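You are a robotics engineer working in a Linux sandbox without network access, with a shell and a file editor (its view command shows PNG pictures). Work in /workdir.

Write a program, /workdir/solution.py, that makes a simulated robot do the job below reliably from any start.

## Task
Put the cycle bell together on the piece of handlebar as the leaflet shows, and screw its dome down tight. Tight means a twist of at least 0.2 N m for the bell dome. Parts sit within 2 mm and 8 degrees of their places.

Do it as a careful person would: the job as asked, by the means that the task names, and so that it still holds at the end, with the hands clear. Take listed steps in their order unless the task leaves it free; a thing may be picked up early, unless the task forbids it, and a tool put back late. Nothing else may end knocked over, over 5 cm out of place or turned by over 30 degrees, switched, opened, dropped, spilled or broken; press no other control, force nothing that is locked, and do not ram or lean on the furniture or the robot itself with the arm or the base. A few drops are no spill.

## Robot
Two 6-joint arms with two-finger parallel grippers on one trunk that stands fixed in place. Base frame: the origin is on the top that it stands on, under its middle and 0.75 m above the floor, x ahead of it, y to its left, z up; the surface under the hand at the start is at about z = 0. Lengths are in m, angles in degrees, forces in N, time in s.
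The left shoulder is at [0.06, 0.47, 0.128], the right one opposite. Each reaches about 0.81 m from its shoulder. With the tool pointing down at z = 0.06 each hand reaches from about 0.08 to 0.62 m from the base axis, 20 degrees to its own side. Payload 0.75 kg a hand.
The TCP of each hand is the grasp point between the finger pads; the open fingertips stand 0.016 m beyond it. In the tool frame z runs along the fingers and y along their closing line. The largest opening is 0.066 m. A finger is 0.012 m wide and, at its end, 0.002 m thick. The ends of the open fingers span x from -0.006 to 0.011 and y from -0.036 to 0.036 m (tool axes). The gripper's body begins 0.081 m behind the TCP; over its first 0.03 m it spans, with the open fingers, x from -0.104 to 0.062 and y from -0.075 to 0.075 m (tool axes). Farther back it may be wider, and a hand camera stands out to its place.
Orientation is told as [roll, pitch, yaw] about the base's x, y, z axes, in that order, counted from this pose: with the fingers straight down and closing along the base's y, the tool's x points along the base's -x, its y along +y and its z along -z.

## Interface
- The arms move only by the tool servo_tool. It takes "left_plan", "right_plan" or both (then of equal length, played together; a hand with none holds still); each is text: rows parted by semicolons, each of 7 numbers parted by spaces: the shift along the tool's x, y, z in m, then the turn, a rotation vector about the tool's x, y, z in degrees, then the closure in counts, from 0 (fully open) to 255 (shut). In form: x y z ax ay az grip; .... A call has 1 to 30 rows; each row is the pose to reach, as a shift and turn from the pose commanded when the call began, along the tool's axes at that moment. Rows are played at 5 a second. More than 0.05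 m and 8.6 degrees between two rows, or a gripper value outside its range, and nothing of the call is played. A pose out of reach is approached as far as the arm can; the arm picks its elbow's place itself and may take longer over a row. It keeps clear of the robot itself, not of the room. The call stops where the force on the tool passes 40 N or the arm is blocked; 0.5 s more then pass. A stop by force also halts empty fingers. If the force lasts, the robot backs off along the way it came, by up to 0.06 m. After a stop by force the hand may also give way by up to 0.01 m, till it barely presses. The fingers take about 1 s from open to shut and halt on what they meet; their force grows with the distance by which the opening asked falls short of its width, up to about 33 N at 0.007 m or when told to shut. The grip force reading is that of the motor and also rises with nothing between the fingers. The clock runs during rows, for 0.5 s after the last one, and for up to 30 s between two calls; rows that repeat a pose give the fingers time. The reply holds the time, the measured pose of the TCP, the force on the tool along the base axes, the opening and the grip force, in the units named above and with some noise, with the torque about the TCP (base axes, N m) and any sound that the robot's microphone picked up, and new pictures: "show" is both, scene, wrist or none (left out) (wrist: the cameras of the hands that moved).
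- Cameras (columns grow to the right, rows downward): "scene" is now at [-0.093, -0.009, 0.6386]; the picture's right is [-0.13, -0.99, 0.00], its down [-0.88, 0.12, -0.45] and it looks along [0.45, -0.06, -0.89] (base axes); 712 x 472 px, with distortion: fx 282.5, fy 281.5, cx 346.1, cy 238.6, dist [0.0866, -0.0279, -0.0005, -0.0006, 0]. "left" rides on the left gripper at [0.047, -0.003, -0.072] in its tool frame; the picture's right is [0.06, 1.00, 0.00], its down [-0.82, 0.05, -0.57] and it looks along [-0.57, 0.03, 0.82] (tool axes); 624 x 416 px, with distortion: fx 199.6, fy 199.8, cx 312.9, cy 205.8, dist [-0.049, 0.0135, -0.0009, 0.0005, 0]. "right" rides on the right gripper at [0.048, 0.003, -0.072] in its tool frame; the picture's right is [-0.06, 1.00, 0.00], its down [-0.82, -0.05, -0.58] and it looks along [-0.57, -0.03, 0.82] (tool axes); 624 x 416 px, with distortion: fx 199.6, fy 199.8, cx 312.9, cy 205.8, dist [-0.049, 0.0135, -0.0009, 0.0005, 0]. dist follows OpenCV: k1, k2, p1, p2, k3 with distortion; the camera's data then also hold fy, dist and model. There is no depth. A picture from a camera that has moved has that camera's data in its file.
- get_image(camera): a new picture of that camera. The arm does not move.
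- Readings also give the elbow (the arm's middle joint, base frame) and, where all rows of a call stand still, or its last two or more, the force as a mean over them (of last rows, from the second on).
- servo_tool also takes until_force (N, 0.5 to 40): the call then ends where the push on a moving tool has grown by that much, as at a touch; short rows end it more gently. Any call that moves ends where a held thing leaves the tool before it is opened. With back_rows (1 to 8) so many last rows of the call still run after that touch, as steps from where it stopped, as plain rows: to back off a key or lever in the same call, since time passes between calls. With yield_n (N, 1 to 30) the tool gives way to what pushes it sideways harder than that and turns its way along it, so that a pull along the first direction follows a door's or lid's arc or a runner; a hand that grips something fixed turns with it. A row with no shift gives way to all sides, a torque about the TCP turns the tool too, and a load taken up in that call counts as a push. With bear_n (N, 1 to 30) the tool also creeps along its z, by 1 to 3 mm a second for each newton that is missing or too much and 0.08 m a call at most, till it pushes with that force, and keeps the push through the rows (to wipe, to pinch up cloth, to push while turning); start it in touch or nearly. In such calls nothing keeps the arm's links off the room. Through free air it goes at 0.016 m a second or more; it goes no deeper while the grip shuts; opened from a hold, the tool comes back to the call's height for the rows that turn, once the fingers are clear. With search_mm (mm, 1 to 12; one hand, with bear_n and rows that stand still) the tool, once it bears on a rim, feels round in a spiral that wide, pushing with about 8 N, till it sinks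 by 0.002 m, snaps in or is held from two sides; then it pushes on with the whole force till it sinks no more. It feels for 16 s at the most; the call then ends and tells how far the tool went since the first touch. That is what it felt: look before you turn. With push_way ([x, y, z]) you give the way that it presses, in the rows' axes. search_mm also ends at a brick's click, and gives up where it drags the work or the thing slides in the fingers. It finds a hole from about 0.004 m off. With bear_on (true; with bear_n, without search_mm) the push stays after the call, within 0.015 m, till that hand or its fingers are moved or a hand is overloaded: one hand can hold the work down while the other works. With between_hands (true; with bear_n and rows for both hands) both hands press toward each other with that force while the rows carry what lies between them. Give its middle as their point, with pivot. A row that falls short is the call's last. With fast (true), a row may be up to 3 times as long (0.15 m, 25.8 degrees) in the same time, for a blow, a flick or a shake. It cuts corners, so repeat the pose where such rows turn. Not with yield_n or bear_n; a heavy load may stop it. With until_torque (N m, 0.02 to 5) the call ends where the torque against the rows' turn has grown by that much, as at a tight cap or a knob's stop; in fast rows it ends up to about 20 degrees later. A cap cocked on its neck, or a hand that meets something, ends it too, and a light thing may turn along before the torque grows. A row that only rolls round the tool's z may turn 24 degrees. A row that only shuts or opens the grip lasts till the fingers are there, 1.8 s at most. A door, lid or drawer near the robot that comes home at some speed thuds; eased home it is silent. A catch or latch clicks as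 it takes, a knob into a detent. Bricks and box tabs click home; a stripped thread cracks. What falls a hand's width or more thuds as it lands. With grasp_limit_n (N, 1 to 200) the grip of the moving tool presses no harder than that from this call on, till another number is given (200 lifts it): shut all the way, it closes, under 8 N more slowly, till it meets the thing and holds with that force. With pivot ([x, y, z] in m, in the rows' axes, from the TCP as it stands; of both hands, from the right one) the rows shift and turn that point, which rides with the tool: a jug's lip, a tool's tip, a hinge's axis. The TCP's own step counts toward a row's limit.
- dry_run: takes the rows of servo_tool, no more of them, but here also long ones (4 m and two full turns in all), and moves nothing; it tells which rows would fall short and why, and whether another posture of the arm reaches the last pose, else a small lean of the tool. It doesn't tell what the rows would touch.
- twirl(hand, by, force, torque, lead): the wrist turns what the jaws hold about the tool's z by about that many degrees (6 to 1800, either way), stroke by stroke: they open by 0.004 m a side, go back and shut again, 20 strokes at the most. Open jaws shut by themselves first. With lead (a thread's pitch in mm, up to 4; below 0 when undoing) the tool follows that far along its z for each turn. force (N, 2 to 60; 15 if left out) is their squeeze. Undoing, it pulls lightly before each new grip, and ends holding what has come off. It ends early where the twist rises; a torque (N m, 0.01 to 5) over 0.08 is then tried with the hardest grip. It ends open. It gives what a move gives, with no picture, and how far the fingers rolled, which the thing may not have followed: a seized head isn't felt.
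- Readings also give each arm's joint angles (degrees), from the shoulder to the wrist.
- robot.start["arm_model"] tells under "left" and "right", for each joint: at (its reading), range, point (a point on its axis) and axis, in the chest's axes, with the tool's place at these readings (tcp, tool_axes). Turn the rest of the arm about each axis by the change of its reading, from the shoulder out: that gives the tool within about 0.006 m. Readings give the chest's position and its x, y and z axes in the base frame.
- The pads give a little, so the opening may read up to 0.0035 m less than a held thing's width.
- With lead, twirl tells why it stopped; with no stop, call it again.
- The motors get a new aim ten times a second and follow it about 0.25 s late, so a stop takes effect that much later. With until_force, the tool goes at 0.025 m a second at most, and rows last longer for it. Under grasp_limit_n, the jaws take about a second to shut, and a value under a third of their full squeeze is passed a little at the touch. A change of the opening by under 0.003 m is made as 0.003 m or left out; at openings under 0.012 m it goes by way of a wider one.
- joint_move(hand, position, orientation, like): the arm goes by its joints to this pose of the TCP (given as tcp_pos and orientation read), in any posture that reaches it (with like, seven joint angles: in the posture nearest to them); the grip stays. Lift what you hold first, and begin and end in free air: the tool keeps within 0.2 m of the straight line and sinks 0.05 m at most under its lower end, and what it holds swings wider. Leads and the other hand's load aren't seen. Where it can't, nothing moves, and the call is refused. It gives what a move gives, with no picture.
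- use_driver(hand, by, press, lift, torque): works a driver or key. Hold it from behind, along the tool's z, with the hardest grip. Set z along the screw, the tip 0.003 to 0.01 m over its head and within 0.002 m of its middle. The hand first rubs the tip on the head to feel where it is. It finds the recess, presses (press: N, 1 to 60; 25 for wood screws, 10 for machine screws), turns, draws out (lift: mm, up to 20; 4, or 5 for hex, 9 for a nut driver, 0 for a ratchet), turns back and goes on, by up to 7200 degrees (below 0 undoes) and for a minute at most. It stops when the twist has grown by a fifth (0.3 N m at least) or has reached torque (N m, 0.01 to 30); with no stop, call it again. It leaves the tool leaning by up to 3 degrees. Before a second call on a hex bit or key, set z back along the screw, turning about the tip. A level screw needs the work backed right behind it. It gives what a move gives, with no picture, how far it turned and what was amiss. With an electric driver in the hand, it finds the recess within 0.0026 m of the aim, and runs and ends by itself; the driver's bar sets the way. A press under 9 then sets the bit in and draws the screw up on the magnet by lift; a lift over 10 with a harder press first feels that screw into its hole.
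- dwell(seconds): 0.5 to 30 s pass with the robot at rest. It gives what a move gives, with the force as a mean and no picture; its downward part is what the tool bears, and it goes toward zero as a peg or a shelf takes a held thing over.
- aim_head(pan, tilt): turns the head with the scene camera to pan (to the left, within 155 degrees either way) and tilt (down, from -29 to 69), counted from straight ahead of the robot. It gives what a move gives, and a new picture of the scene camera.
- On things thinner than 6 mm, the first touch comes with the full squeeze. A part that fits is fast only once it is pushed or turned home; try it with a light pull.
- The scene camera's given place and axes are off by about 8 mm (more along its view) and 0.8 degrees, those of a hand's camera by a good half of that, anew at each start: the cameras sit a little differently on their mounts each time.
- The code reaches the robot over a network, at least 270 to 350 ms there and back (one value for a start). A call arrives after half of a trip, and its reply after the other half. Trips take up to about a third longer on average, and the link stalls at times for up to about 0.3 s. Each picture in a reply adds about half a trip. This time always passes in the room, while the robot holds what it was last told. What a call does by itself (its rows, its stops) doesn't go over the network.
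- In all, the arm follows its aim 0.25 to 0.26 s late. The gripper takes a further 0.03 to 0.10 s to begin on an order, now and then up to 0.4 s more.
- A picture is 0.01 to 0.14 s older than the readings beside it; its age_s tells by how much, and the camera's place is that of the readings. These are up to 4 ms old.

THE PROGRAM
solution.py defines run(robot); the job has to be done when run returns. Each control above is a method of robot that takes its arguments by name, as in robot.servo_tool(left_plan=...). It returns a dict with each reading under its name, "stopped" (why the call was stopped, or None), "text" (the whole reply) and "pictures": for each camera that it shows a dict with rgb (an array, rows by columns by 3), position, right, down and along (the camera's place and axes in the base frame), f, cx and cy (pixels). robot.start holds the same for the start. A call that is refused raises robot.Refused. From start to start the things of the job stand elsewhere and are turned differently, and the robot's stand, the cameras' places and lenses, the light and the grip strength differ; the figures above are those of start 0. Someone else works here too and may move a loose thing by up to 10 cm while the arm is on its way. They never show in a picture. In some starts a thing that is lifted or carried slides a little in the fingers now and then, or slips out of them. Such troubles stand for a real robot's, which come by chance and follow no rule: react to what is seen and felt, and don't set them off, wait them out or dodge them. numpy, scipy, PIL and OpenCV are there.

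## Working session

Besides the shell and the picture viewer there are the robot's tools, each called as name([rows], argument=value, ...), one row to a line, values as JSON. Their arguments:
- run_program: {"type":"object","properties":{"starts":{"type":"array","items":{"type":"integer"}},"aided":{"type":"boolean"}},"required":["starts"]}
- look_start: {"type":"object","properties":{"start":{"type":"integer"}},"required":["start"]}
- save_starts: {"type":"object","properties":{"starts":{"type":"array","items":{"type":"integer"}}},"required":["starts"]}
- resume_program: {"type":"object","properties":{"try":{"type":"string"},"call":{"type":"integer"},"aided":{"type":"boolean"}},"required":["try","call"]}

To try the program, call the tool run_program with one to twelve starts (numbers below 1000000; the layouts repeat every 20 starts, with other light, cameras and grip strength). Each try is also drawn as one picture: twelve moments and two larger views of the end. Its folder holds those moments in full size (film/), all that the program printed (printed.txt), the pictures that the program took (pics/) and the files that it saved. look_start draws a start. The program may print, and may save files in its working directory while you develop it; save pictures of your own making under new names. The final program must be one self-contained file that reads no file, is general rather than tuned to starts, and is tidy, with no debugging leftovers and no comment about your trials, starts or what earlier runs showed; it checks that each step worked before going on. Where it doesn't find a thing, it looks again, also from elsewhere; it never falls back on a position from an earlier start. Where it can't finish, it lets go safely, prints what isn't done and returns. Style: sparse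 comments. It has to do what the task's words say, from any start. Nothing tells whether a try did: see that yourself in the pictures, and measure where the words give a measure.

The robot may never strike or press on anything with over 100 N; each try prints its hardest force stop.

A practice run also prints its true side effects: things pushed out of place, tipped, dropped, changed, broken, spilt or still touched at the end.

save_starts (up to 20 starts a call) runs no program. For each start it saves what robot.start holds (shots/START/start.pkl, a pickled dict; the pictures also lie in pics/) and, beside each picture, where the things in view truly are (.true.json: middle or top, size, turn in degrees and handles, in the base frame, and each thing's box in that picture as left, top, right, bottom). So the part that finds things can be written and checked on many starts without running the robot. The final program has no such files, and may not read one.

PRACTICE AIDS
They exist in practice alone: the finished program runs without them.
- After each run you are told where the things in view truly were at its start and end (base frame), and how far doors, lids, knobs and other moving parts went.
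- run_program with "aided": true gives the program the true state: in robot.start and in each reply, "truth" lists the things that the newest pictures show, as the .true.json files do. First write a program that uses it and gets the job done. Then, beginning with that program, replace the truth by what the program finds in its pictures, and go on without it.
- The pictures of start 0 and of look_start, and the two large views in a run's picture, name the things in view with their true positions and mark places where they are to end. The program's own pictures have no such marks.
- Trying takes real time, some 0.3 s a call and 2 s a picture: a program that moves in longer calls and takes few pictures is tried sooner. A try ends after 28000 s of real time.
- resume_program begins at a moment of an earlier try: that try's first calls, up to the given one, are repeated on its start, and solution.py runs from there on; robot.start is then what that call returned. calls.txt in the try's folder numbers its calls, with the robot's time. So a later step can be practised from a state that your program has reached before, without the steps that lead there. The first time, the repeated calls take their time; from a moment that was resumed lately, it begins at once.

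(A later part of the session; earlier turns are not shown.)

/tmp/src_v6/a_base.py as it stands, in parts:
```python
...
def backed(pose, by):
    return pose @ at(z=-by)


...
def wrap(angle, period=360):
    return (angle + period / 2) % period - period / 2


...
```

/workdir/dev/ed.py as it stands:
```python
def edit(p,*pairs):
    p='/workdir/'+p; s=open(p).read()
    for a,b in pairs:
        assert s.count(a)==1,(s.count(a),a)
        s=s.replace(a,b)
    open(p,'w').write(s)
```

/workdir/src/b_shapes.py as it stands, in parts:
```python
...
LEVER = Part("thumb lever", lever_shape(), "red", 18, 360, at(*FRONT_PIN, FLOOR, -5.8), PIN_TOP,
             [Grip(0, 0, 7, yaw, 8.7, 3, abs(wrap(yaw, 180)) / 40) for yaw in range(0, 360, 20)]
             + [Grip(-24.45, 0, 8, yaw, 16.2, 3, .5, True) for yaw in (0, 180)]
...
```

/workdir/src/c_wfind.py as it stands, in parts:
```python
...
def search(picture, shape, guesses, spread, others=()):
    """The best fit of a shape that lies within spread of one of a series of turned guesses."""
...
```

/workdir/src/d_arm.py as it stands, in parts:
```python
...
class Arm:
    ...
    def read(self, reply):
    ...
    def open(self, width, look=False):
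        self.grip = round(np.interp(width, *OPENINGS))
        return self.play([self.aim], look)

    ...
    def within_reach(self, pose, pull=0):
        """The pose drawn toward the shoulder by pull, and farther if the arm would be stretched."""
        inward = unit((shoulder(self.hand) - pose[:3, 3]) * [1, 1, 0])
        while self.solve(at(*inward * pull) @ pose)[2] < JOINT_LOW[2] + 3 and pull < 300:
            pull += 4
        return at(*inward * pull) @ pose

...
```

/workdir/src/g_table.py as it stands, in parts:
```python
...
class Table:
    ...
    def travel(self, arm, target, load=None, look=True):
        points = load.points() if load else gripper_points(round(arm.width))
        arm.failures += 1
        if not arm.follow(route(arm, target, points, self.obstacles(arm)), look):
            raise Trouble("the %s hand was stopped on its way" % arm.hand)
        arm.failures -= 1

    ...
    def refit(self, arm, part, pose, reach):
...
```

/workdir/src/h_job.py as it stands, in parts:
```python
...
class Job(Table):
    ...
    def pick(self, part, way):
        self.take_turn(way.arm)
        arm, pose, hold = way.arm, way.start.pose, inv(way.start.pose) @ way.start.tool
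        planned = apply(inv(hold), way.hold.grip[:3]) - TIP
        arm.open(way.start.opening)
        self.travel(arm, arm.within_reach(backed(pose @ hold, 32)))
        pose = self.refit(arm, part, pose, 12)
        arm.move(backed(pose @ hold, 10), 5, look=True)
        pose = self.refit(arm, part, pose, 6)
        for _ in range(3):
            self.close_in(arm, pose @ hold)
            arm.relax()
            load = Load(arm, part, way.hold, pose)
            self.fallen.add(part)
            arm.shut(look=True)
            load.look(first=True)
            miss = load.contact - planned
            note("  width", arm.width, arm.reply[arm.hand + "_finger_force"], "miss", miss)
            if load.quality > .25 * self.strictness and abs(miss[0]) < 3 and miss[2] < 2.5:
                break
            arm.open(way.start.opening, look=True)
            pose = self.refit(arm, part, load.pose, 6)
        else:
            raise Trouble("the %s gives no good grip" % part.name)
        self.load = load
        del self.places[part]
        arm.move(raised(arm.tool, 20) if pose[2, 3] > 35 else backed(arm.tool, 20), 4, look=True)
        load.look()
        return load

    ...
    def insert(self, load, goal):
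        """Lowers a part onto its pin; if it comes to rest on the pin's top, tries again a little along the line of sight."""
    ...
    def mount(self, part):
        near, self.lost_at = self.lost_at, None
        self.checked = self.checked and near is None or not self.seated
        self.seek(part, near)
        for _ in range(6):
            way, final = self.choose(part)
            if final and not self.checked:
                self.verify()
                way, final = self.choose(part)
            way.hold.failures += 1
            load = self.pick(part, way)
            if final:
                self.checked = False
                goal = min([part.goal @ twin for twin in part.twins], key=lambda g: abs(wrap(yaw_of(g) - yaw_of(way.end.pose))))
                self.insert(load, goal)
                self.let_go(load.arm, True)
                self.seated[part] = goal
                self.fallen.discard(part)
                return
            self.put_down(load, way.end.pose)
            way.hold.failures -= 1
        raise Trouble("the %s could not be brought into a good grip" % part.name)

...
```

run_program(starts=[527,541,544,548,551,554], aided=true)

```text
start 527: the program ran to its end; ended at 923 s after 336 calls; force stops 0; side effects: none; picture: runs/046_start527/film.png
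truly, at the start (base frame, m): red thumb lever middle [0.449, 0.249, 0.008], turned -163.0 degrees; cream gear wheel middle [0.256, 0.14, 0.005], turned 74.0 degrees; blue gear bridge middle [0.462, -0.124, 0.003], turned -80.0 degrees; bell striker middle [0.391, -0.257, 0.011], turned -129.0 degrees; bell dome middle [0.276, -0.029, 0.015], turned -173.0 degrees; striker rest middle [0.335, -0.18, 0.01], turned -90.0 degrees; bell leaflet middle [0.629, -0.027, 0.133], turned -93.0 degrees
truly, at the end (base frame, m): red thumb lever middle [0.351, 0.027, 0.054], turned -91.0 degrees; bell dome middle [0.375, 0.03, 0.068], turned -179.0 degrees; striker rest middle [0.335, -0.18, 0.01], turned -90.0 degrees; scrap tray middle [0.37, 0.57, 0.013], turned -90.0 degrees; new seal middle [0.28, 0.65, 0.007], turned -90.0 degrees; cracked seal middle [0.465, 0.64, 0.007], turned -90.0 degrees
Trouble: the thumb lever has moved.
Trouble: the thumb lever does not go onto its pin.
Trouble: the right hand was stopped on its way.
The bell is together; its dome took a twist of 0.48 N m.
calls 336 pics 162 t 923.1 cpu 114

start 541: the program ran to its end; ended at 1085 s after 376 calls; force stops 0; side effects: none; picture: runs/046_start541/film.png
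truly, at the start (base frame, m): red thumb lever middle [0.506, -0.05, 0.008], turned 2.0 degrees; cream gear wheel middle [0.32, 0.238, 0.005], turned 69.0 degrees; blue gear bridge middle [0.446, 0.026, 0.003], turned -48.0 degrees; bell striker middle [0.495, 0.073, 0.011], turned 44.0 degrees; bell dome middle [0.277, -0.063, 0.015], turned -24.0 degrees; striker rest middle [0.335, -0.18, 0.01], turned -90.0 degrees; bell leaflet middle [0.646, 0.118, 0.133], turned -91.0 degrees
truly, at the end (base frame, m): red thumb lever middle [0.351, 0.027, 0.054], turned -90.0 degrees; bell dome middle [0.375, 0.03, 0.068], turned -9.0 degrees; striker rest middle [0.335, -0.18, 0.01], turned -90.0 degrees; scrap tray middle [0.37, 0.57, 0.013], turned -90.0 degrees; new seal middle [0.28, 0.65, 0.007], turned -90.0 degrees; cracked seal middle [0.465, 0.64, 0.007], turned -90.0 degrees; bell leaflet middle [0.646, 0.118, 0.133], turned -91.0 degrees
Trouble: the thumb lever has moved.
Trouble: the left hand was stopped on its way.
The bell is together; its dome took a twist of 0.81 N m.
calls 376 pics 144 t 1084.7 cpu 142

start 544: the program ran to its end; ended at 743 s after 273 calls; force stops 0; side effects: none; picture: runs/046_start544/film.png
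truly, at the start (base frame, m): red thumb lever middle [0.274, 0.089, 0.008], turned 63.0 degrees; cream gear wheel middle [0.481, -0.018, 0.005], turned 26.0 degrees; blue gear bridge middle [0.441, -0.083, 0.003], turned -78.0 degrees; bell striker middle [0.485, 0.083, 0.011], turned 27.0 degrees; bell dome middle [0.214, -0.072, 0.015], turned 37.0 degrees; striker rest middle [0.335, -0.18, 0.01], turned -90.0 degrees; bell leaflet middle [0.644, 0.005, 0.133], turned -90.0 degrees
truly, at the end (base frame, m): red thumb lever middle [0.351, 0.027, 0.054], turned -88.0 degrees; bell dome middle [0.375, 0.03, 0.068], turned -4.0 degrees; striker rest middle [0.335, -0.18, 0.01], turned -90.0 degrees; scrap tray middle [0.37, 0.57, 0.013], turned -90.0 degrees; new seal middle [0.28, 0.65, 0.007], turned -90.0 degrees; cracked seal middle [0.465, 0.64, 0.007], turned -90.0 degrees
Trouble: the left hand was stopped on its way.
The bell is together; its dome took a twist of 0.50 N m.
calls 273 pics 120 t 742.5 cpu 83

start 548: the program ran to its end; ended at 1055 s after 370 calls; force stops 0; side effects: none; picture: runs/046_start548/film.png
truly, at the start (base frame, m): red thumb lever middle [0.258, 0.02, 0.008], turned 115.0 degrees; cream gear wheel middle [0.475, -0.02, 0.005], turned -16.0 degrees; blue gear bridge middle [0.324, 0.011, 0.003], turned -93.0 degrees; bell striker middle [0.477, 0.025, 0.011], turned -151.0 degrees; bell dome middle [0.385, 0.163, 0.015], turned -40.0 degrees; striker rest middle [0.335, -0.18, 0.01], turned -90.0 degrees; bell leaflet middle [0.637, -0.006, 0.133], turned -88.0 degrees
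truly, at the end (base frame, m): red thumb lever middle [0.351, 0.027, 0.054], turned -90.0 degrees; bell dome middle [0.375, 0.03, 0.068], turned -59.0 degrees; striker rest middle [0.335, -0.18, 0.01], turned -90.0 degrees; scrap tray middle [0.37, 0.57, 0.013], turned -90.0 degrees; new seal middle [0.28, 0.65, 0.007], turned -90.0 degrees; cracked seal middle [0.465, 0.64, 0.007], turned -90.0 degrees
Trouble: the thumb lever has moved.
Trouble: the thumb lever does not go onto its pin.
Trouble: the left hand does not get to its place.
Trouble: the left hand was stopped on its way.
The bell is together; its dome took a twist of 0.55 N m.
calls 370 pics 158 t 1054.9 cpu 167

start 551: the program ran to its end; ended at 715 s after 246 calls; force stops 0; side effects: none; picture: runs/046_start551/film.png
truly, at the start (base frame, m): red thumb lever middle [0.261, 0.229, 0.008], turned -62.0 degrees; cream gear wheel middle [0.211, -0.118, 0.005], turned 39.0 degrees; blue gear bridge middle [0.285, -0.017, 0.003], turned -107.0 degrees; bell striker middle [0.172, 0.095, 0.011], turned 82.0 degrees; bell dome middle [0.021, 0.147, 0.015], turned 39.0 degrees; bell leaflet middle [0.463, 0.069, 0.133], turned -94.0 degrees; striker rest middle [0.185, -0.18, 0.01], turned -90.0 degrees; scrap tray middle [0.22, 0.57, 0.013], turned -90.0 degrees; cracked seal middle [0.315, 0.64, 0.007], turned -90.0 degrees; pump leaflet middle [0.488, 0.76, 0.133], turned -90.0 degrees
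truly, at the end (base frame, m): red thumb lever middle [0.201, 0.027, 0.054], turned -90.0 degrees; bell dome middle [0.225, 0.03, 0.068], turned -37.0 degrees; scrap tray middle [0.22, 0.57, 0.013], turned -90.0 degrees; striker rest middle [0.185, -0.18, 0.01], turned -90.0 degrees; cracked seal middle [0.315, 0.64, 0.007], turned -90.0 degrees; bell leaflet middle [0.463, 0.069, 0.133], turned -94.0 degrees; new seal middle [0.13, 0.65, 0.007], turned -90.0 degrees; pump leaflet middle [0.488, 0.76, 0.133], turned -90.0 degrees
Trouble: the left hand was stopped on its way.
The bell is together; its dome took a twist of 0.58 N m.
calls 246 pics 99 t 715.0 cpu 93

start 554: the program ran to its end; ended at 847 s after 286 calls; force stops 0; side effects: none; picture: runs/046_start554/film.png
truly, at the start (base frame, m): red thumb lever middle [0.208, 0.094, 0.008], turned 70.0 degrees; cream gear wheel middle [0.259, -0.054, 0.005], turned -124.0 degrees; blue gear bridge middle [0.365, -0.125, 0.003], turned -66.0 degrees; bell striker middle [0.277, 0.08, 0.011], turned -120.0 degrees; bell dome middle [0.438, -0.051, 0.015], turned -29.0 degrees; striker rest middle [0.285, -0.28, 0.01], turned -90.0 degrees; bell leaflet middle [0.589, -0.07, 0.133], turned -90.0 degrees
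truly, at the end (base frame, m): red thumb lever middle [0.301, -0.073, 0.054], turned -88.0 degrees; cream gear wheel middle [0.325, -0.085, 0.051], turned 33.0 degrees; blue gear bridge middle [0.316, -0.078, 0.06], turned 146.0 degrees; bell striker middle [0.325, -0.07, 0.06], turned 90.0 degrees; bell dome middle [0.325, -0.07, 0.068], turned -68.0 degrees; scrap tray middle [0.32, 0.47, 0.013], turned -90.0 degrees; striker rest middle [0.285, -0.28, 0.01], turned -90.0 degrees; cracked seal middle [0.415, 0.54, 0.007], turned -90.0 degrees; new seal middle [0.23, 0.55, 0.007], turned -90.0 degrees; pump leaflet middle [0.589, 0.66, 0.133], turned -90.0 degrees; bell leaflet middle [0.589, -0.07, 0.133], turned -90.0 degrees
Trouble: the thumb lever has moved.
Trouble: the right hand was stopped on its way.
The bell is together; its dome took a twist of 0.51 N m.
calls 286 pics 114 t 846.7 cpu 120
```

```bash
cd /workdir; python3 dev/check.py 046
```

```text
046_start527 |lev 0.0 -1 t3 @100 |gea 0.0 +0 t0 @125 |bri 0.9 +0 t2 @158 |str 0.0 +0 t0 @241 |dom 0.0 +0 t0 @266 F15 [0.53] NOT IN:5 SLID:3 RELAY:1 TROUBLE:3 examined:2
046_start541 |lev 0.0 +0 t3 @68 |gea 0.0 +0 t0 @99 |bri 0.9 +0 t2 @145 |str 0.0 +1 t0 @232/245 |dom 0.0 +0 t0 @295 F16 [0.86] SLID:3 STRAIGHTEN:2 RELAY:4 TROUBLE:2 examined:4 REPLY:1
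046_start544 |lev 0.0 +2 t3 @29 |gea 1.0 +0 t0 @82 |bri 0.9 +0 t2 @106 |str 0.0 +0 t0 @175 |dom 0.0 +0 t0 @203 F14 [0.56] NOT IN:2 RELAY:1 TROUBLE:1 examined:1
046_start548 |lev 0.0 +0 t3 @89 |gea 0.0 +0 t1 @126 |bri 0.9 +0 t2 @178 |str 0.0 +1 t0 @272 |dom 0.0 +0 t0 @297 F15 [0.61] NOT IN:4 SLID:2 RELAY:3 TROUBLE:4 examined:4 REPLY:1
046_start551 |lev 0.0 +0 t3 @31 |gea 1.0 +0 t0 @64/66 |bri 0.9 +0 t2 @89 |str 0.0 +0 t0 @154 |dom 0.0 +0 t0 @179 F16 [0.69] TROUBLE:1 examined:2 REPLY:1
046_start554 |lev 0.0 +2 t3 @43 |gea 0.0 +0 t1 @68 |bri 0.9 +0 t2 @96 |str 0.0 +0 t0 @189 |dom 0.0 +0 t0 @214 F13 [0.59] SLID:1 RELAY:1 TROUBLE:2 examined:3
```

```bash
cd /workdir; for r in 527 548; do awk '/assemble gear wheel/{exit} 1' runs/046_start$r/notes.txt | grep "plan\|TROUBLE\|offset \|NOT IN\|SLID\|width" | cut -c1-150 | head -34; echo; done
```

```text
[4]  plan left final 2.91 (0, 0, 7, 180, 8.7, 3, 0.0, False, 0) lean 0 open 22.70 costs 0.26 1.65 [368.58  23.33]
[17]  plan left final 1.91 (0, 0, 7, 180, 8.7, 3, 0.0, False, 0) lean 0 open 22.70 costs 0.27 1.64 [357.97  25.95]
[19] TROUBLE the thumb lever has moved
[24]  plan left final 2.41 (0, 0, 7, 0, 8.7, 3, 0.0, False, 0) lean -12 open 22.70 costs 0.52 1.89 [357.97  25.95]
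[26]  plan left final 2.42 (0, 0, 7, 0, 8.7, 3, 0.0, False, 0) lean -12 open 22.70 costs 0.53 1.89 [357.97  25.95]
[32]   width 7.70 21.10 miss [ 0.61  0.13 -1.19]
[35]    SLID
[35]   offset [ 1.25 -2.43 42.51] [-0.21 -1.66  8.97] over entry 25.51 [0.5, -2.5, 1.6]
[36]   offset [-1.49  0.63 35.87] [ 1.02  0.3  -0.05] over entry 18.87 [3.8, -7.4, -0.7]
[37]   offset [ 0.62  0.06 24.87] [-0.33  0.05  0.34] over entry 7.87 [3.9, -7.6, 0.2]
[38]   offset [ 1.48  0.83 25.86] [-0.03 -0.29  0.3 ] over entry 8.86 [-0.8, 3.4, 0.8]
[39]   offset [-0.38 -1.16 25.35] [-0.3  -0.02 -0.15] over entry 8.35 [-0.3, 1.4, 1.1]
[40]   offset [-0.54  1.35 22.71] [0.27 0.13 0.01] over entry 5.71 [-1.3, 3.1, -0.2]
[41]   offset [ 0.38 -0.14 21.33] [ 0.03 -0.05  0.04] over entry 4.33 [-0.8, 1.5, 0.1]
[42]   offset [ 0.35 -0.46 16.43] [-0.64  0.54  3.66] over entry -0.57 [-1.7, 1.3, 9.5]
[42]   NOT IN
[43]    SLID
[43]   offset [-0.94  0.8  19.35] [1.18 8.33 5.58] over entry 2.35 [-0.2, 1.1, -2.9]
[44]   offset [ 0.02  0.78 18.94] [0.5  0.09 0.24] over entry 1.94 [3.8, -7.2, 0.9]
[45]   offset [ 0.03  0.53 19.66] [ 0.06 -0.04 -0.14] over entry 2.66 [4.9, -6.9, 0.2]
[46]   offset [ 0.09  0.78 19.74] [ 0.03 -0.04  0.1 ] over entry 2.74 [-3.4, 6.4, -0.1]
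[47]   offset [ 0.37  0.22 20.27] [-0.16 -0.16  0.35] over entry 3.27 [-2.2, 4.9, 0.1]
[48]   offset [-0.22 -0.36 16.05] [-0.6   1.29  2.45] over entry -0.95 [-1.4, 2.5, 13.7]
[48]   NOT IN
[49]    SLID
[49]   offset [-0.17 -0.24 20.87] [1.55 3.51 2.14] over entry 3.87 [-0.8, -0.4, -1.9]
[50]   offset [ 0.52  0.49 20.93] [ 0.38 -0.28  0.67] over entry 3.93 [3.4, -6.6, -1.2]
[51]   offset [-0.6  -0.91 21.14] [-0.23  0.   -0.04] over entry 4.14 [1.0, -5.1, -1.2]
[52]   offset [ 0.77  0.58 20.9 ] [-0.06 -0.18  0.05] over entry 3.90 [-0.3, 1.8, 1.0]
[53]   offset [ 0.33  0.68 20.57] [ 0.23 -0.04  0.1 ] over entry 3.57 [-2.8, 5.4, -1.3]
[54]   offset [-0.74  0.08 20.14] [ 0.17  0.31 -0.1 ] over entry 3.14 [0.6, 1.3, 1.0]
[55]   offset [ 0.32 -1.67 20.02] [-0.46 -0.26 -0.13] over entry 3.02 [1.8, -2.4, 0.4]
[56]   offset [ 0.15 -1.35 19.82] [-0.32 -0.22 -0.12] over entry 2.82 [-2.3, 2.5, -0.2]
[57]   offset [-0.44  0.77 20.58] [0.24 0.46 0.17] over entry 3.58 [-3.2, 5.5, -1.2]

[4]  plan left final 2.82 (0, 0, 7, 180, 8.7, 3, 0.0, False, 0) lean 0 open 22.70 costs 0.17 1.65 [369.86  34.15]
[15]  plan left final 1.82 (0, 0, 7, 180, 8.7, 3, 0.0, False, 0) lean 0 open 22.70 costs 0.17 1.65 [358.6   32.41]
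[17] TROUBLE the thumb lever has moved
[22]  plan left final 2.52 (0, 0, 7, 0, 8.7, 3, 0.0, False, 0) lean -12 open 22.70 costs 0.64 1.88 [358.6   32.41]
[25]  plan left final 2.52 (0, 0, 7, 0, 8.7, 3, 0.0, False, 0) lean -12 open 22.70 costs 0.63 1.88 [358.6   32.41]
[31]   width 7.70 27.70 miss [ 1.31  0.36 -1.2 ]
[34]   offset [-0.96 -0.36 43.46] [ 0.51  0.12 -0.54] over entry 26.46 [0.5, -2.0, 2.2]
[35]   offset [ 1.14  0.88 23.44] [0.02 0.13 0.01] over entry 6.44 [-0.2, -0.6, 1.9]
[36]   offset [ 0.23  0.42 20.93] [ 0.07  0.32 -0.11] over entry 3.93 [0.5, -2.4, 1.4]
[37]    SLID
[37]   offset [-0.4  -0.64 17.33] [ 0.52  6.87 -0.85] over entry 0.33 [-0.7, 1.0, 13.8]
[37]   NOT IN
[38]   offset [-0.43 -1.27 21.25] [ 0.58  6.98 -0.57] over entry 4.25 [-1.1, 2.4, -2.5]
[39]   offset [-0.37 -0.24 17.43] [ 0.19  0.13 -0.11] over entry 0.43 [2.8, -6.4, 1.3]
[40]   offset [ 0.59  0.35 18.44] [-0.06 -0.45  0.27] over entry 1.44 [4.3, -6.4, -1.1]
[41]   offset [ 0.41 -0.55 20.73] [-0.08 -0.29 -0.11] over entry 3.73 [-3.9, 6.7, -2.0]
[42]   offset [-0.29 -0.98 20.42] [-0.35  0.27 -0.03] over entry 3.42 [-2.8, 4.3, -0.5]
[43]   offset [ 0.1  -0.32 20.08] [-0.04 -0.21 -0.08] over entry 3.08 [1.1, -1.5, 1.0]
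[44]    SLID
[44]   offset [-0.82 -0.2  17.07] [ 0.16  4.34 -1.2 ] over entry 0.07 [-3.2, 1.7, 13.2]
[44]   NOT IN
[45]   offset [-0.45  1.   19.21] [ 0.41  4.94 -0.93] over entry 2.21 [0.7, -0.1, -2.7]
[46]   offset [-0.06  0.43 19.6 ] [ 0.01  0.02 -0.01] over entry 2.60 [4.0, -6.2, -0.4]
[47]   offset [-0.98 -0.18 16.79] [ 0.12  0.05 -0.27] over entry -0.21 [-3.1, 1.2, 13.4]
[47]   NOT IN
[48]   offset [-1.76  0.31 20.64] [0.32 0.12 0.04] over entry 3.64 [0.1, 1.1, -3.0]
[49]   offset [-1.2  -1.03 20.58] [-0.06  0.13 -0.1 ] over entry 3.58 [-1.5, 0.4, 1.3]
[50]   offset [ 0.73 -0.82 20.25] [-0.3  -0.02 -0.08] over entry 3.25 [1.2, -2.6, 2.5]
[51]   offset [-0.05  1.15 18.16] [ 0.25 -0.09 -0.09] over entry 1.16 [2.5, -2.3, 2.8]
[52]   offset [-0.1   0.58 20.3 ] [0.2  0.   0.16] over entry 3.30 [-2.6, 5.2, -0.9]
[53]   offset [ 2.87 -2.16 18.04] [-0.46 -0.39 -0.05] over entry 1.04 [0.1, -3.1, 12.9]
[53]   NOT IN
[54] TROUBLE the thumb lever does not go onto its pin
[71]  plan left final 2.58 (0, 0, 7, 200, 8.7, 3, 0.5, False, 0) lean 0 open 22.70 costs 0.82 1.76 [358.6   32.41]
```

```bash
cd /workdir; cat > /tmp/h.py <<'E'
import glob,re,collections
R=collections.defaultdict(list)
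for d in sorted(glob.glob('runs/0[234]*')):
    if int(d[5:8])<26: continue
    try: notes=open(d+'/notes.txt').read()
    except: continue
    part=key=None; cur=None
    for x in notes.splitlines():
        if '===== assemble' in x: part=x.split('assemble ')[1]; cur=None
        m=re.search(r'plan (\w+) final [\d.]+ \(([^)]*)\) lean (-?\d+)',x)
        if m: g=m[2].split(', '); key=(part,g[0],g[3],int(m[3])); cur=None
        if ' offset ' in x and cur is None and key: cur=[0]; R[key].append(cur)
        if 'NOT IN' in x and cur: cur[0]+=1
for k in sorted(R): print(k,len(R[k]),[c[0] for c in R[k] if c[0]])
E
python3 /tmp/h.py
```

```text
('dome', '0', '0', -12) 15 [1, 2, 1, 1, 2]
('dome', '0', '0', 0) 41 []
('dome', '0', '0', 12) 3 []
('gear bridge', '0', '90', -12) 8 [2]
('gear bridge', '0', '90', 0) 47 [2, 1, 1, 3, 1, 2, 1, 1, 2, 1]
('gear bridge', '0', '90', 12) 2 []
('gear bridge', '8', '0', 12) 5 []
('gear wheel', '0', '0', -12) 5 []
('gear wheel', '0', '0', 0) 31 [1, 1, 2]
('gear wheel', '0', '0', 12) 24 [4, 2]
('gear wheel', '0', '0', 24) 1 []
('gear wheel', '0', '0', 36) 2 []
('striker', '0', '0', -12) 1 []
('striker', '0', '0', 0) 1 []
('striker', '0', '0', 12) 1 []
('striker', '0', '90', -24) 1 []
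('striker', '0', '90', -12) 6 []
('striker', '0', '90', 0) 37 [1]
('striker', '0', '90', 12) 6 []
('striker', '0', '90', 24) 1 []
('striker', '0', '90', 36) 7 []
('thumb lever', '0', '0', -12) 13 [4, 1, 1, 4, 4]
('thumb lever', '0', '0', 0) 1 []
('thumb lever', '0', '140', 12) 1 []
('thumb lever', '0', '180', 0) 29 []
('thumb lever', '0', '180', 12) 10 []
('thumb lever', '0', '180', 24) 1 []
('thumb lever', '0', '200', 0) 9 [1, 3]
('thumb lever', '0', '340', -12) 1 []
```

```bash
cd /workdir; python3 - <<'E'
import sys; sys.path.insert(0,'dev')
from ed import edit
edit('src/b_shapes.py',
("abs(wrap(yaw, 180)) / 40) for yaw in range(0, 360, 20)]","min(abs(yaw - 180) / 40, 1.5 + abs(wrap(yaw)) / 40)) for yaw in range(0, 360, 20)]"))
edit('src/h_job.py',
("""            way.hold.failures += 1
            load = self.pick""","""            load = self.pick"""),
("""        arm.open(way.start.opening)
        self.travel(arm, arm.within_reach(backed(pose @ hold, 32)))
""","""        # Till it has worked a hold counts as failed, though only a little before the fingers have tried it.
        way.hold.failures += .2
        arm.open(way.start.opening)
        self.travel(arm, arm.within_reach(backed(pose @ hold, 32)))
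"""),
("""        pose = self.refit(arm, part, pose, 6)
        for _ in range(3):
""","""        pose = self.refit(arm, part, pose, 6)
        way.hold.failures += .8
        for _ in range(3):
"""))
E
cat /tmp/p.py | head -30; dev/build.sh; OMP_NUM_THREADS=1 timeout 550 python3 /tmp/p.py 2>&1 | grep -i "lever\|8.7" | cut -c1-130 | head -24; cat dev/final.py
```

```text
exec(open('/workdir/dev/dv.py').read())
import time,types
from multiprocessing import Pool
P=dict(lever=LEVER,gear=GEAR,bridge=BRIDGE,striker=STRIKER,dome=DOME,rest=REST)
SY=[-20,30,30,-20,30,30,-70,30,30,-20,-20,30,-20,30,-70,30,-120,-20,30,30]
def note(*a): pass
def job(k):
    t=true_poses(k)
    J=Job(types.SimpleNamespace(start=pickle.load(open(f'shots/{k}/start.pkl','rb'))))
    J.stand=at(t['rest'][0,3]+40,SY[k]); J.leaflet=t['leaflet']@at(0,-96,0,90); J.places={q:t[n] for n,q in P.items()}
    return J
def chain(J,q):
    s=''
    for it in range(4):
        try: w,fin=J.plan(q)
        except Trouble: s+='NONE'; break
        s+='%s%.1f g%d%s l%d'%(w.arm.hand[0].upper(),w.cost,w.hold.grip.yaw,'h'*w.hold.grip.handle,w.hold.lean); w.arm.stand=J.stand
        if fin: break
        J.places[q]=w.end.pose; s+=' >t%d '%tilt_of(w.end.pose)
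    return s
def one(k):
    t0=time.time(); J=job(k); s='%2d'%k
    for q in PARTS:
        s+=' | '+chain(J,q); del J.places[q]; J.seated[q]=q.goal
    return s+' %.0fs'%(time.time()-t0)
if __name__=='__main__':
    print([len(holds_on(p)) for p in PARTS])
    with Pool(2) as Q: print('\n'.join(Q.map(one,range(20))))
import glob,re,ast
src=''.join(open(f).read() for f in sorted(glob.glob('/workdir/src/*.py')))
lines=[l for l in src.split('\n') if not re.match(r'\s*note\(',l)]
out='\n'.join(lines)
assert not re.search(r'\bnote\(|_tb|truth|open\(["\']',out)
t=ast.parse(out)
open('/workdir/solution.py','w').write(out)
names=[n.name for n in ast.walk(t) if isinstance(n,(ast.FunctionDef,ast.ClassDef))]
for n in t.body:
    if isinstance(n,ast.Assign): names+=[x.id for tt in n.targets for x in ast.walk(tt) if isinstance(x,ast.Name)]
    if isinstance(n,(ast.Import,ast.ImportFrom)): names+=[a.asname or a.name for a in n.names]
print('unused',[n for n in set(names) if len(re.findall(r'\b%s\b'%n,out))<2])
attrs=set(re.findall(r'self\.(\w+)',out)); print('attrs once',[a for a in attrs if len(re.findall(r'\.%s\b'%a,out))<2 and 'def '+a not in out])
for f in ast.walk(t):
    if isinstance(f,ast.FunctionDef):
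        st={x.id for x in ast.walk(f) if isinstance(x,ast.Name) and isinstance(x.ctx,ast.Store)}|{a.arg for a in f.args.args}
        ld={x.id for x in ast.walk(f) if isinstance(x,ast.Name) and isinstance(x.ctx,ast.Load)}
        if st-ld-{'_','self'}: print('unused local',f.name,st-ld-{'_','self'})
print(len(lines),'lines; over 140:',sum(len(l)>140 for l in lines),'over 130:',sum(len(l)>130 for l in lines),'over 120:',sum(len(l)>120 for l in lines))
```

```bash
cd /workdir; OMP_NUM_THREADS=1 timeout 550 python3 /tmp/p.py 2>&1 | cut -c1-150; python3 dev/final.py; cp solution.py dev/final_v7.py; md5sum solution.py; diff dev/final_v6.py solution.py | grep '^>' | cut -c1-150
```

```text
[276, 30, 210, 115, 30]
 0 | L3.7 g180 l12 | L3.7 g0 l-12 | R4.0 g90 l0 | R1.9 g90 l0 | L1.0 g0 l-12 5s
 1 | R6.8 g180 l12 | L1.6 g0 l0 | L3.9 g90 l0 | L8.0 g90 l-24 | L0.0 g0 l0 5s
 2 | R2.7 g180 l0 | L3.9 g0 l12 | R2.7 g90 l0 | L1.9 g90 l0 | R0.5 g0 l0 5s
 3 | L3.1 g180 l0 | L0.5 g0 l0 | L6.2 g90 l12 | R3.0 g90 l0 | R0.0 g0 l0 6s
 4 | L2.7 g180 l0 | R3.0 g0 l12 | R5.9 g90 l-12 | L2.4 g90 l0 | L0.0 g0 l0 5s
 5 | L2.7 g180 l0 | L0.5 g0 l0 | R7.9 g0 l0 >t0 R2.5 g90 l0 | R3.3 g90 l0 | L0.0 g0 l0 7s
 6 | R2.9 g180 l0 | R0.8 g0 l0 | R2.8 g90 l0 | R3.5 g90 l12 | R0.0 g0 l0 5s
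 7 | L2.9 g180 l0 | L0.5 g0 l0 | R6.9 g90 l-12 | R4.5 g90 l12 | L0.0 g0 l0 5s
 8 | L2.8 g180 l0 | R2.9 g0 l12 | R10.5 g90 l24 >t0 L2.7 g90 l0 | L3.4 g90 l-12 | L0.0 g0 l0 6s
 9 | L7.1 g140 l12 | R1.8 g0 l0 | R2.5 g90 l0 | R2.0 g90 l0 | R0.0 g0 l0 5s
10 | R2.8 g180 l0 | L1.6 g0 l0 | R8.0 g0 l12 | R3.2 g90 l0 | R0.2 g0 l0 6s
11 | L2.8 g180 l0 | L1.7 g0 l12 | L2.9 g90 l0 | L3.6 g90 l0 | L0.2 g0 l0 6s
12 | R2.8 g180 l0 | R0.8 g0 l0 | R2.6 g90 l0 | R1.9 g90 l0 | L1.0 g0 l0 6s
13 | L2.9 g180 l0 | R1.9 g0 l0 | L2.9 g90 l0 | L2.0 g90 l0 | L0.1 g0 l0 6s
14 | R3.2 g180 l0 | R0.9 g0 l0 | R13.4 g0 l12 | R4.4 g90 l12 | R0.2 g0 l0 6s
15 | L2.7 g180 l0 | L0.8 g0 l0 | R3.6 g90 l0 | L2.0 g90 l0 | L0.0 g0 l0 6s
16 | R4.1 g180 l12 | R4.8 g0 l36 | R2.5 g90 l0 | R1.9 g90 l0 | R0.0 g0 l0 5s
17 | R2.9 g180 l0 | L5.1 g0 l-12 | R2.5 g90 l0 | L3.6 g90 l12 | R0.0 g0 l0 6s
18 | L6.8 g180 l-12 >t0 L1.6 g180 l0 | L1.8 g0 l12 | L2.7 g90 l0 | L2.0 g90 l0 | R1.0 g0 l0 8s
19 | L3.5 g180 l0 | L3.4 g0 l12 | L3.2 g90 l0 | R13.6 g0 l24 >t0 L2.1 g90 l0 | L0.0 g0 l0 8s
unused ['__getitem__']
attrs once []
1805 lines; over 140: 0 over 130: 1 over 120: 47
c9366e19ffdb1c003a1ddf58b33ff50c  solution.py
>              [Grip(0, 0, 7, yaw, 8.7, 3, min(abs(yaw - 180) / 40, 1.5 + abs(wrap(yaw)) / 40)) for yaw in range(0, 360, 20)]
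>                [Grip(0, 0, 16.6, 0, 11.5, 3.6), Grip(0, 0, 17.6, 90, 41, 4, .25), Grip(0, 0, 6, 90, 11.5, 3, 1, True)]
>                + [Grip(x, 0, 18.6, 0, 6.8, 3, 5, True, 90) for x in (-15, 15)],
> # The parts are sought this far about the stand; beyond lie other people's things.
> WORKPLACE = 440
>     view.free &= np.linalg.norm(GRID - stand[:2, 3], axis=2) < WORKPLACE
>         self.grip = self.failures = 0
>             found[hold] = best._replace(cost=best.cost + hold.grip.cost + hold.failures + arm.failures)
>         # Lowered once a whole search has found nothing: a part in shadow or half hidden matches poorly.
>         self.strictness = 1.
>         arm.failures += 1
>         arm.failures -= 1
>         """Poses from which the tool points at a point: first the upright ones from which the stand hides little about it."""
>         things, to_stand, views = self.obstacles(arm, near=16), inv(self.stand_for(arm)), []
>         about = apply(to_stand, point + np.c_[np.r_[circle(6, n=4), circle(15, n=8)], np.full(12, 3)])
>             hidden = STAND.hides((to_stand @ pose @ arm.mount)[:3, 3], about, shrink=1.).sum()
>             views.append((clear * hidden + abs(lean) / 20, pose))
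>         for _, pose in sorted(views, key=lambda view: view[0]):
>                 yield pose
>                     least = max(least, .26 if arm is None else .35 if gap(pose, picture.camera) < 220 else .7) * self.strictness
>         picture = self.look_at(arm, point, (125, 160))
>         spots += [apply(self.stand, (x, y, 0))[:2] for x, y in ((40, 0), (-40, 0), (70, -90), (70, 90))]
>             self.misleading, self.strictness = [], .6
>     def needed(self, part, quality):
>         """How well a part has to match; the black striker, once it lies tipped, merges with its shadow."""
>         return quality * min(self.strictness, .75 if part is STRIKER and part in self.fallen else 1)
> 
>         if quality > .25 * self.strictness:
>             quality, pose = identify(pictures or [picture], part, [point, part.centre(place)], others, arm.stand)
>         if quality < self.needed(part, least):
>         if fit.quality < self.needed(part, .3):
>         # Till it has worked a hold counts as failed, though only a little before the fingers have tried it.
>         way.hold.failures += .2
>         way.hold.failures += .8
>             if load.quality > .25 * self.strictness and abs(miss[0]) < 3 and miss[2] < 2.5:
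>     def persist(self, step, *what, tries=18):
>         self.strictness = 1.
>         for arm in self.arms:
>             arm.failures = 0
```

run_program(starts=[5000,5001,5002,5003,5004,5005,5006,5007,5008,5009])

```text
start 5000: the program ran to its end; ended at 606 s after 222 calls; force stops 0; side effects: none; picture: runs/047_start5000/film.png
truly, at the start (base frame, m): red thumb lever middle [0.385, 0.186, 0.008], turned -175.0 degrees; cream gear wheel middle [0.201, 0.15, 0.005], turned 69.0 degrees; blue gear bridge middle [0.416, -0.118, 0.003], turned -88.0 degrees; bell striker middle [0.354, -0.156, 0.011], turned -21.0 degrees; bell dome middle [0.306, 0.148, 0.015], turned -46.0 degrees; striker rest middle [0.335, -0.23, 0.01], turned -90.0 degrees; bell leaflet middle [0.644, -0.034, 0.133], turned -92.0 degrees; scrap tray middle [0.37, 0.52, 0.013], turned -90.0 degrees; cracked seal middle [0.465, 0.59, 0.007], turned -90.0 degrees; new seal middle [0.28, 0.6, 0.007], turned -90.0 degrees
truly, at the end (base frame, m): red thumb lever middle [0.351, -0.023, 0.054], turned -87.0 degrees; bell dome middle [0.375, -0.02, 0.068], turned -53.0 degrees; striker rest middle [0.335, -0.23, 0.01], turned -90.0 degrees; scrap tray middle [0.37, 0.52, 0.013], turned -90.0 degrees; new seal middle [0.28, 0.6, 0.007], turned -90.0 degrees; cracked seal middle [0.465, 0.59, 0.007], turned -90.0 degrees
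Trouble: the thumb lever has moved.
The bell is together; its dome took a twist of 0.55 N m.

start 5001: the program ran to its end; ended at 746 s after 286 calls; force stops 0; side effects: none; picture: runs/047_start5001/film.png
truly, at the start (base frame, m): red thumb lever middle [0.506, -0.051, 0.008], turned 2.0 degrees; cream gear wheel middle [0.32, 0.238, 0.005], turned 69.0 degrees; blue gear bridge middle [0.446, 0.026, 0.003], turned -48.0 degrees; bell striker middle [0.495, 0.073, 0.011], turned 44.0 degrees; bell dome middle [0.277, -0.063, 0.015], turned -24.0 degrees; striker rest middle [0.335, -0.18, 0.01], turned -90.0 degrees; bell leaflet middle [0.646, 0.118, 0.133], turned -91.0 degrees
truly, at the end (base frame, m): red thumb lever middle [0.351, 0.027, 0.054], turned -90.0 degrees; bell dome middle [0.375, 0.03, 0.068], turned 7.0 degrees; scrap tray middle [0.37, 0.57, 0.013], turned -90.0 degrees; striker rest middle [0.335, -0.18, 0.01], turned -90.0 degrees; new seal middle [0.28, 0.65, 0.007], turned -90.0 degrees; cracked seal middle [0.465, 0.64, 0.007], turned -90.0 degrees; bell leaflet middle [0.646, 0.118, 0.133], turned -91.0 degrees
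Trouble: the thumb lever has moved.
The bell is together; its dome took a twist of 0.49 N m.

start 5002: the program ran to its end; ended at 569 s after 224 calls; force stops 0; side effects: none; picture: runs/047_start5002/film.png
truly, at the start (base frame, m): red thumb lever middle [0.184, 0.078, 0.008], turned 133.0 degrees; cream gear wheel middle [0.404, 0.088, 0.005], turned -111.0 degrees; blue gear bridge middle [0.253, -0.1, 0.003], turned -110.0 degrees; bell striker middle [0.344, 0.172, 0.011], turned 21.0 degrees; bell dome middle [0.331, -0.267, 0.015], turned 38.0 degrees; striker rest middle [0.285, -0.18, 0.01], turned -90.0 degrees; bell leaflet middle [0.531, 0.069, 0.133], turned -91.0 degrees
truly, at the end (base frame, m): red thumb lever middle [0.301, 0.027, 0.054], turned -88.0 degrees; bell dome middle [0.325, 0.03, 0.068], turned 64.0 degrees; scrap tray middle [0.32, 0.57, 0.013], turned -90.0 degrees; striker rest middle [0.285, -0.18, 0.01], turned -90.0 degrees; cracked seal middle [0.415, 0.64, 0.007], turned -90.0 degrees; new seal middle [0.23, 0.65, 0.007], turned -90.0 degrees; bell leaflet middle [0.531, 0.069, 0.133], turned -91.0 degrees
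The bell is together; its dome took a twist of 0.52 N m.

start 5003: the program ran to its end; ended at 705 s after 265 calls; force stops 0; side effects: none; picture: runs/047_start5003/film.png
truly, at the start (base frame, m): red thumb lever middle [0.26, 0.124, 0.008], turned -165.0 degrees; cream gear wheel middle [0.311, 0.085, 0.005], turned -25.0 degrees; blue gear bridge middle [0.193, -0.028, 0.003], turned -32.0 degrees; bell striker middle [0.213, -0.149, 0.011], turned -153.0 degrees; bell dome middle [0.123, -0.173, 0.015], turned 127.0 degrees; bell leaflet middle [0.52, -0.078, 0.133], turned -89.0 degrees; striker rest middle [0.235, -0.23, 0.01], turned -90.0 degrees
truly, at the end (base frame, m): red thumb lever middle [0.251, -0.023, 0.054], turned -91.0 degrees; bell dome middle [0.275, -0.02, 0.068], turned 99.0 degrees; scrap tray middle [0.27, 0.52, 0.013], turned -90.0 degrees; striker rest middle [0.235, -0.23, 0.01], turned -90.0 degrees; cracked seal middle [0.365, 0.59, 0.007], turned -90.0 degrees; new seal middle [0.18, 0.6, 0.007], turned -90.0 degrees; bell leaflet middle [0.52, -0.078, 0.133], turned -89.0 degrees; pump leaflet middle [0.539, 0.71, 0.133], turned -90.0 degrees
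Trouble: the thumb lever has moved.
The bell is together; its dome took a twist of 0.49 N m.

start 5004: the program ran to its end; ended at 609 s after 232 calls; force stops 0; side effects: none; picture: runs/047_start5004/film.png
truly, at the start (base frame, m): red thumb lever middle [0.274, 0.089, 0.008], turned 63.0 degrees; cream gear wheel middle [0.481, -0.018, 0.005], turned 26.0 degrees; blue gear bridge middle [0.441, -0.083, 0.003], turned -78.0 degrees; bell striker middle [0.485, 0.083, 0.011], turned 27.0 degrees; bell dome middle [0.214, -0.071, 0.015], turned 37.0 degrees; striker rest middle [0.335, -0.18, 0.01], turned -90.0 degrees; bell leaflet middle [0.644, 0.005, 0.133], turned -90.0 degrees
truly, at the end (base frame, m): red thumb lever middle [0.351, 0.027, 0.054], turned -87.0 degrees; bell dome middle [0.375, 0.03, 0.068], turned 59.0 degrees; striker rest middle [0.335, -0.18, 0.01], turned -90.0 degrees; scrap tray middle [0.37, 0.57, 0.013], turned -90.0 degrees; new seal middle [0.28, 0.65, 0.007], turned -90.0 degrees; cracked seal middle [0.465, 0.64, 0.007], turned -90.0 degrees
Trouble: the thumb lever has moved.
The bell is together; its dome took a twist of 0.65 N m.

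start 5005: the program ran to its end; ended at 652 s after 255 calls; force stops 0; side effects: none; picture: runs/047_start5005/film.png
truly, at the start (base frame, m): red thumb lever middle [0.407, 0.059, 0.008], turned -5.0 degrees; cream gear wheel middle [0.24, 0.069, 0.005], turned -100.0 degrees; blue gear bridge middle [0.362, -0.058, 0.003], turned -71.0 degrees; bell striker middle [0.423, -0.075, 0.011], turned -3.0 degrees; bell dome middle [0.134, 0.086, 0.015], turned -131.0 degrees; striker rest middle [0.285, -0.18, 0.01], turned -90.0 degrees; bell leaflet middle [0.566, -0.062, 0.133], turned -91.0 degrees
truly, at the end (base frame, m): red thumb lever middle [0.301, 0.027, 0.054], turned -89.0 degrees; bell dome middle [0.325, 0.03, 0.068], turned -126.0 degrees; scrap tray middle [0.32, 0.57, 0.013], turned -90.0 degrees; striker rest middle [0.285, -0.18, 0.01], turned -90.0 degrees; cracked seal middle [0.415, 0.64, 0.007], turned -90.0 degrees; new seal middle [0.23, 0.65, 0.007], turned -90.0 degrees; bell leaflet middle [0.566, -0.062, 0.133], turned -91.0 degrees
Trouble: the thumb lever has moved.
The bell is together; its dome took a twist of 0.43 N m.

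start 5006: the program ran to its end; ended at 679 s after 262 calls; force stops 0; side effects: none; picture: runs/047_start5006/film.png
truly, at the start (base frame, m): red thumb lever middle [0.358, -0.091, 0.008], turned -4.0 degrees; cream gear wheel middle [0.149, 0.075, 0.005], turned -156.0 degrees; blue gear bridge middle [0.358, -0.215, 0.003], turned -75.0 degrees; bell striker middle [0.087, -0.058, 0.011], turned -83.0 degrees; bell dome middle [0.347, -0.306, 0.015], turned -140.0 degrees; cracked seal middle [0.365, 0.54, 0.007], turned -90.0 degrees; pump leaflet middle [0.538, 0.66, 0.133], turned -90.0 degrees; scrap tray middle [0.27, 0.47, 0.013], turned -90.0 degrees; striker rest middle [0.235, -0.28, 0.01], turned -90.0 degrees; new seal middle [0.18, 0.55, 0.007], turned -90.0 degrees; bell leaflet middle [0.533, -0.051, 0.133], turned -87.0 degrees
truly, at the end (base frame, m): red thumb lever middle [0.251, -0.073, 0.054], turned -89.0 degrees; bell dome middle [0.275, -0.07, 0.068], turned -137.0 degrees; scrap tray middle [0.27, 0.47, 0.013], turned -90.0 degrees; striker rest middle [0.235, -0.28, 0.01], turned -90.0 degrees; cracked seal middle [0.365, 0.54, 0.007], turned -90.0 degrees; new seal middle [0.18, 0.55, 0.007], turned -90.0 degrees; pump leaflet middle [0.538, 0.66, 0.133], turned -90.0 degrees; bell leaflet middle [0.533, -0.051, 0.133], turned -87.0 degrees
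Trouble: the thumb lever has moved.
Trouble: the dome is not properly in the fingers.
The bell is together; its dome took a twist of 0.52 N m.

start 5007: the program ran to its end; ended at 688 s after 268 calls; force stops 0; side effects: none; picture: runs/047_start5007/film.png
truly, at the start (base frame, m): red thumb lever middle [0.448, 0.25, 0.008], turned -163.0 degrees; cream gear wheel middle [0.256, 0.14, 0.005], turned 74.0 degrees; blue gear bridge middle [0.462, -0.124, 0.003], turned -80.0 degrees; bell striker middle [0.391, -0.257, 0.011], turned -129.0 degrees; bell dome middle [0.276, -0.029, 0.015], turned -173.0 degrees; striker rest middle [0.335, -0.18, 0.01], turned -90.0 degrees; bell leaflet middle [0.629, -0.026, 0.133], turned -92.0 degrees
truly, at the end (base frame, m): red thumb lever middle [0.351, 0.027, 0.054], turned -89.0 degrees; bell dome middle [0.375, 0.03, 0.068], turned -158.0 degrees; striker rest middle [0.335, -0.18, 0.01], turned -90.0 degrees; scrap tray middle [0.37, 0.57, 0.013], turned -90.0 degrees; new seal middle [0.28, 0.65, 0.007], turned -90.0 degrees; cracked seal middle [0.465, 0.64, 0.007], turned -90.0 degrees
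Trouble: the striker has moved.
The bell is together; its dome took a twist of 0.47 N m.

start 5008: the program ran to its end; ended at 745 s after 296 calls; force stops 0; side effects: none; picture: runs/047_start5008/film.png
truly, at the start (base frame, m): red thumb lever middle [0.258, 0.02, 0.008], turned 115.0 degrees; cream gear wheel middle [0.475, -0.019, 0.005], turned -16.0 degrees; blue gear bridge middle [0.324, 0.011, 0.003], turned -93.0 degrees; bell striker middle [0.477, 0.025, 0.011], turned -151.0 degrees; bell dome middle [0.385, 0.163, 0.015], turned -40.0 degrees; striker rest middle [0.335, -0.18, 0.01], turned -90.0 degrees; bell leaflet middle [0.637, -0.006, 0.133], turned -88.0 degrees; scrap tray middle [0.37, 0.57, 0.013], turned -90.0 degrees
truly, at the end (base frame, m): red thumb lever middle [0.351, 0.027, 0.054], turned -90.0 degrees; bell dome middle [0.375, 0.03, 0.068], turned -59.0 degrees; striker rest middle [0.335, -0.18, 0.01], turned -90.0 degrees; scrap tray middle [0.37, 0.57, 0.013], turned -90.0 degrees; new seal middle [0.28, 0.65, 0.007], turned -90.0 degrees; cracked seal middle [0.465, 0.64, 0.007], turned -90.0 degrees
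The bell is together; its dome took a twist of 0.55 N m.

start 5009: the program ran to its end; ended at 617 s after 241 calls; force stops 0; side effects: none; picture: runs/047_start5009/film.png
truly, at the start (base frame, m): red thumb lever middle [0.452, 0.127, 0.008], turned 49.0 degrees; cream gear wheel middle [0.464, -0.07, 0.005], turned -43.0 degrees; blue gear bridge middle [0.338, -0.165, 0.003], turned -62.0 degrees; bell striker middle [0.276, 0.014, 0.011], turned -61.0 degrees; bell dome middle [0.216, -0.076, 0.015], turned 40.0 degrees; striker rest middle [0.335, -0.23, 0.01], turned -90.0 degrees; bell leaflet middle [0.639, -0.02, 0.133], turned -90.0 degrees
truly, at the end (base frame, m): red thumb lever middle [0.351, -0.023, 0.054], turned -92.0 degrees; cream gear wheel middle [0.375, -0.035, 0.051], turned -168.0 degrees; blue gear bridge middle [0.365, -0.028, 0.06], turned -34.0 degrees; bell striker middle [0.375, -0.02, 0.06], turned -90.0 degrees; bell dome middle [0.375, -0.02, 0.068], turned 34.0 degrees; striker rest middle [0.335, -0.23, 0.01], turned -90.0 degrees; scrap tray middle [0.37, 0.52, 0.013], turned -90.0 degrees; new seal middle [0.28, 0.6, 0.007], turned -90.0 degrees; cracked seal middle [0.465, 0.59, 0.007], turned -90.0 degrees
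Trouble: the gear wheel has moved.
The bell is together; its dome took a twist of 0.39 N m.
```

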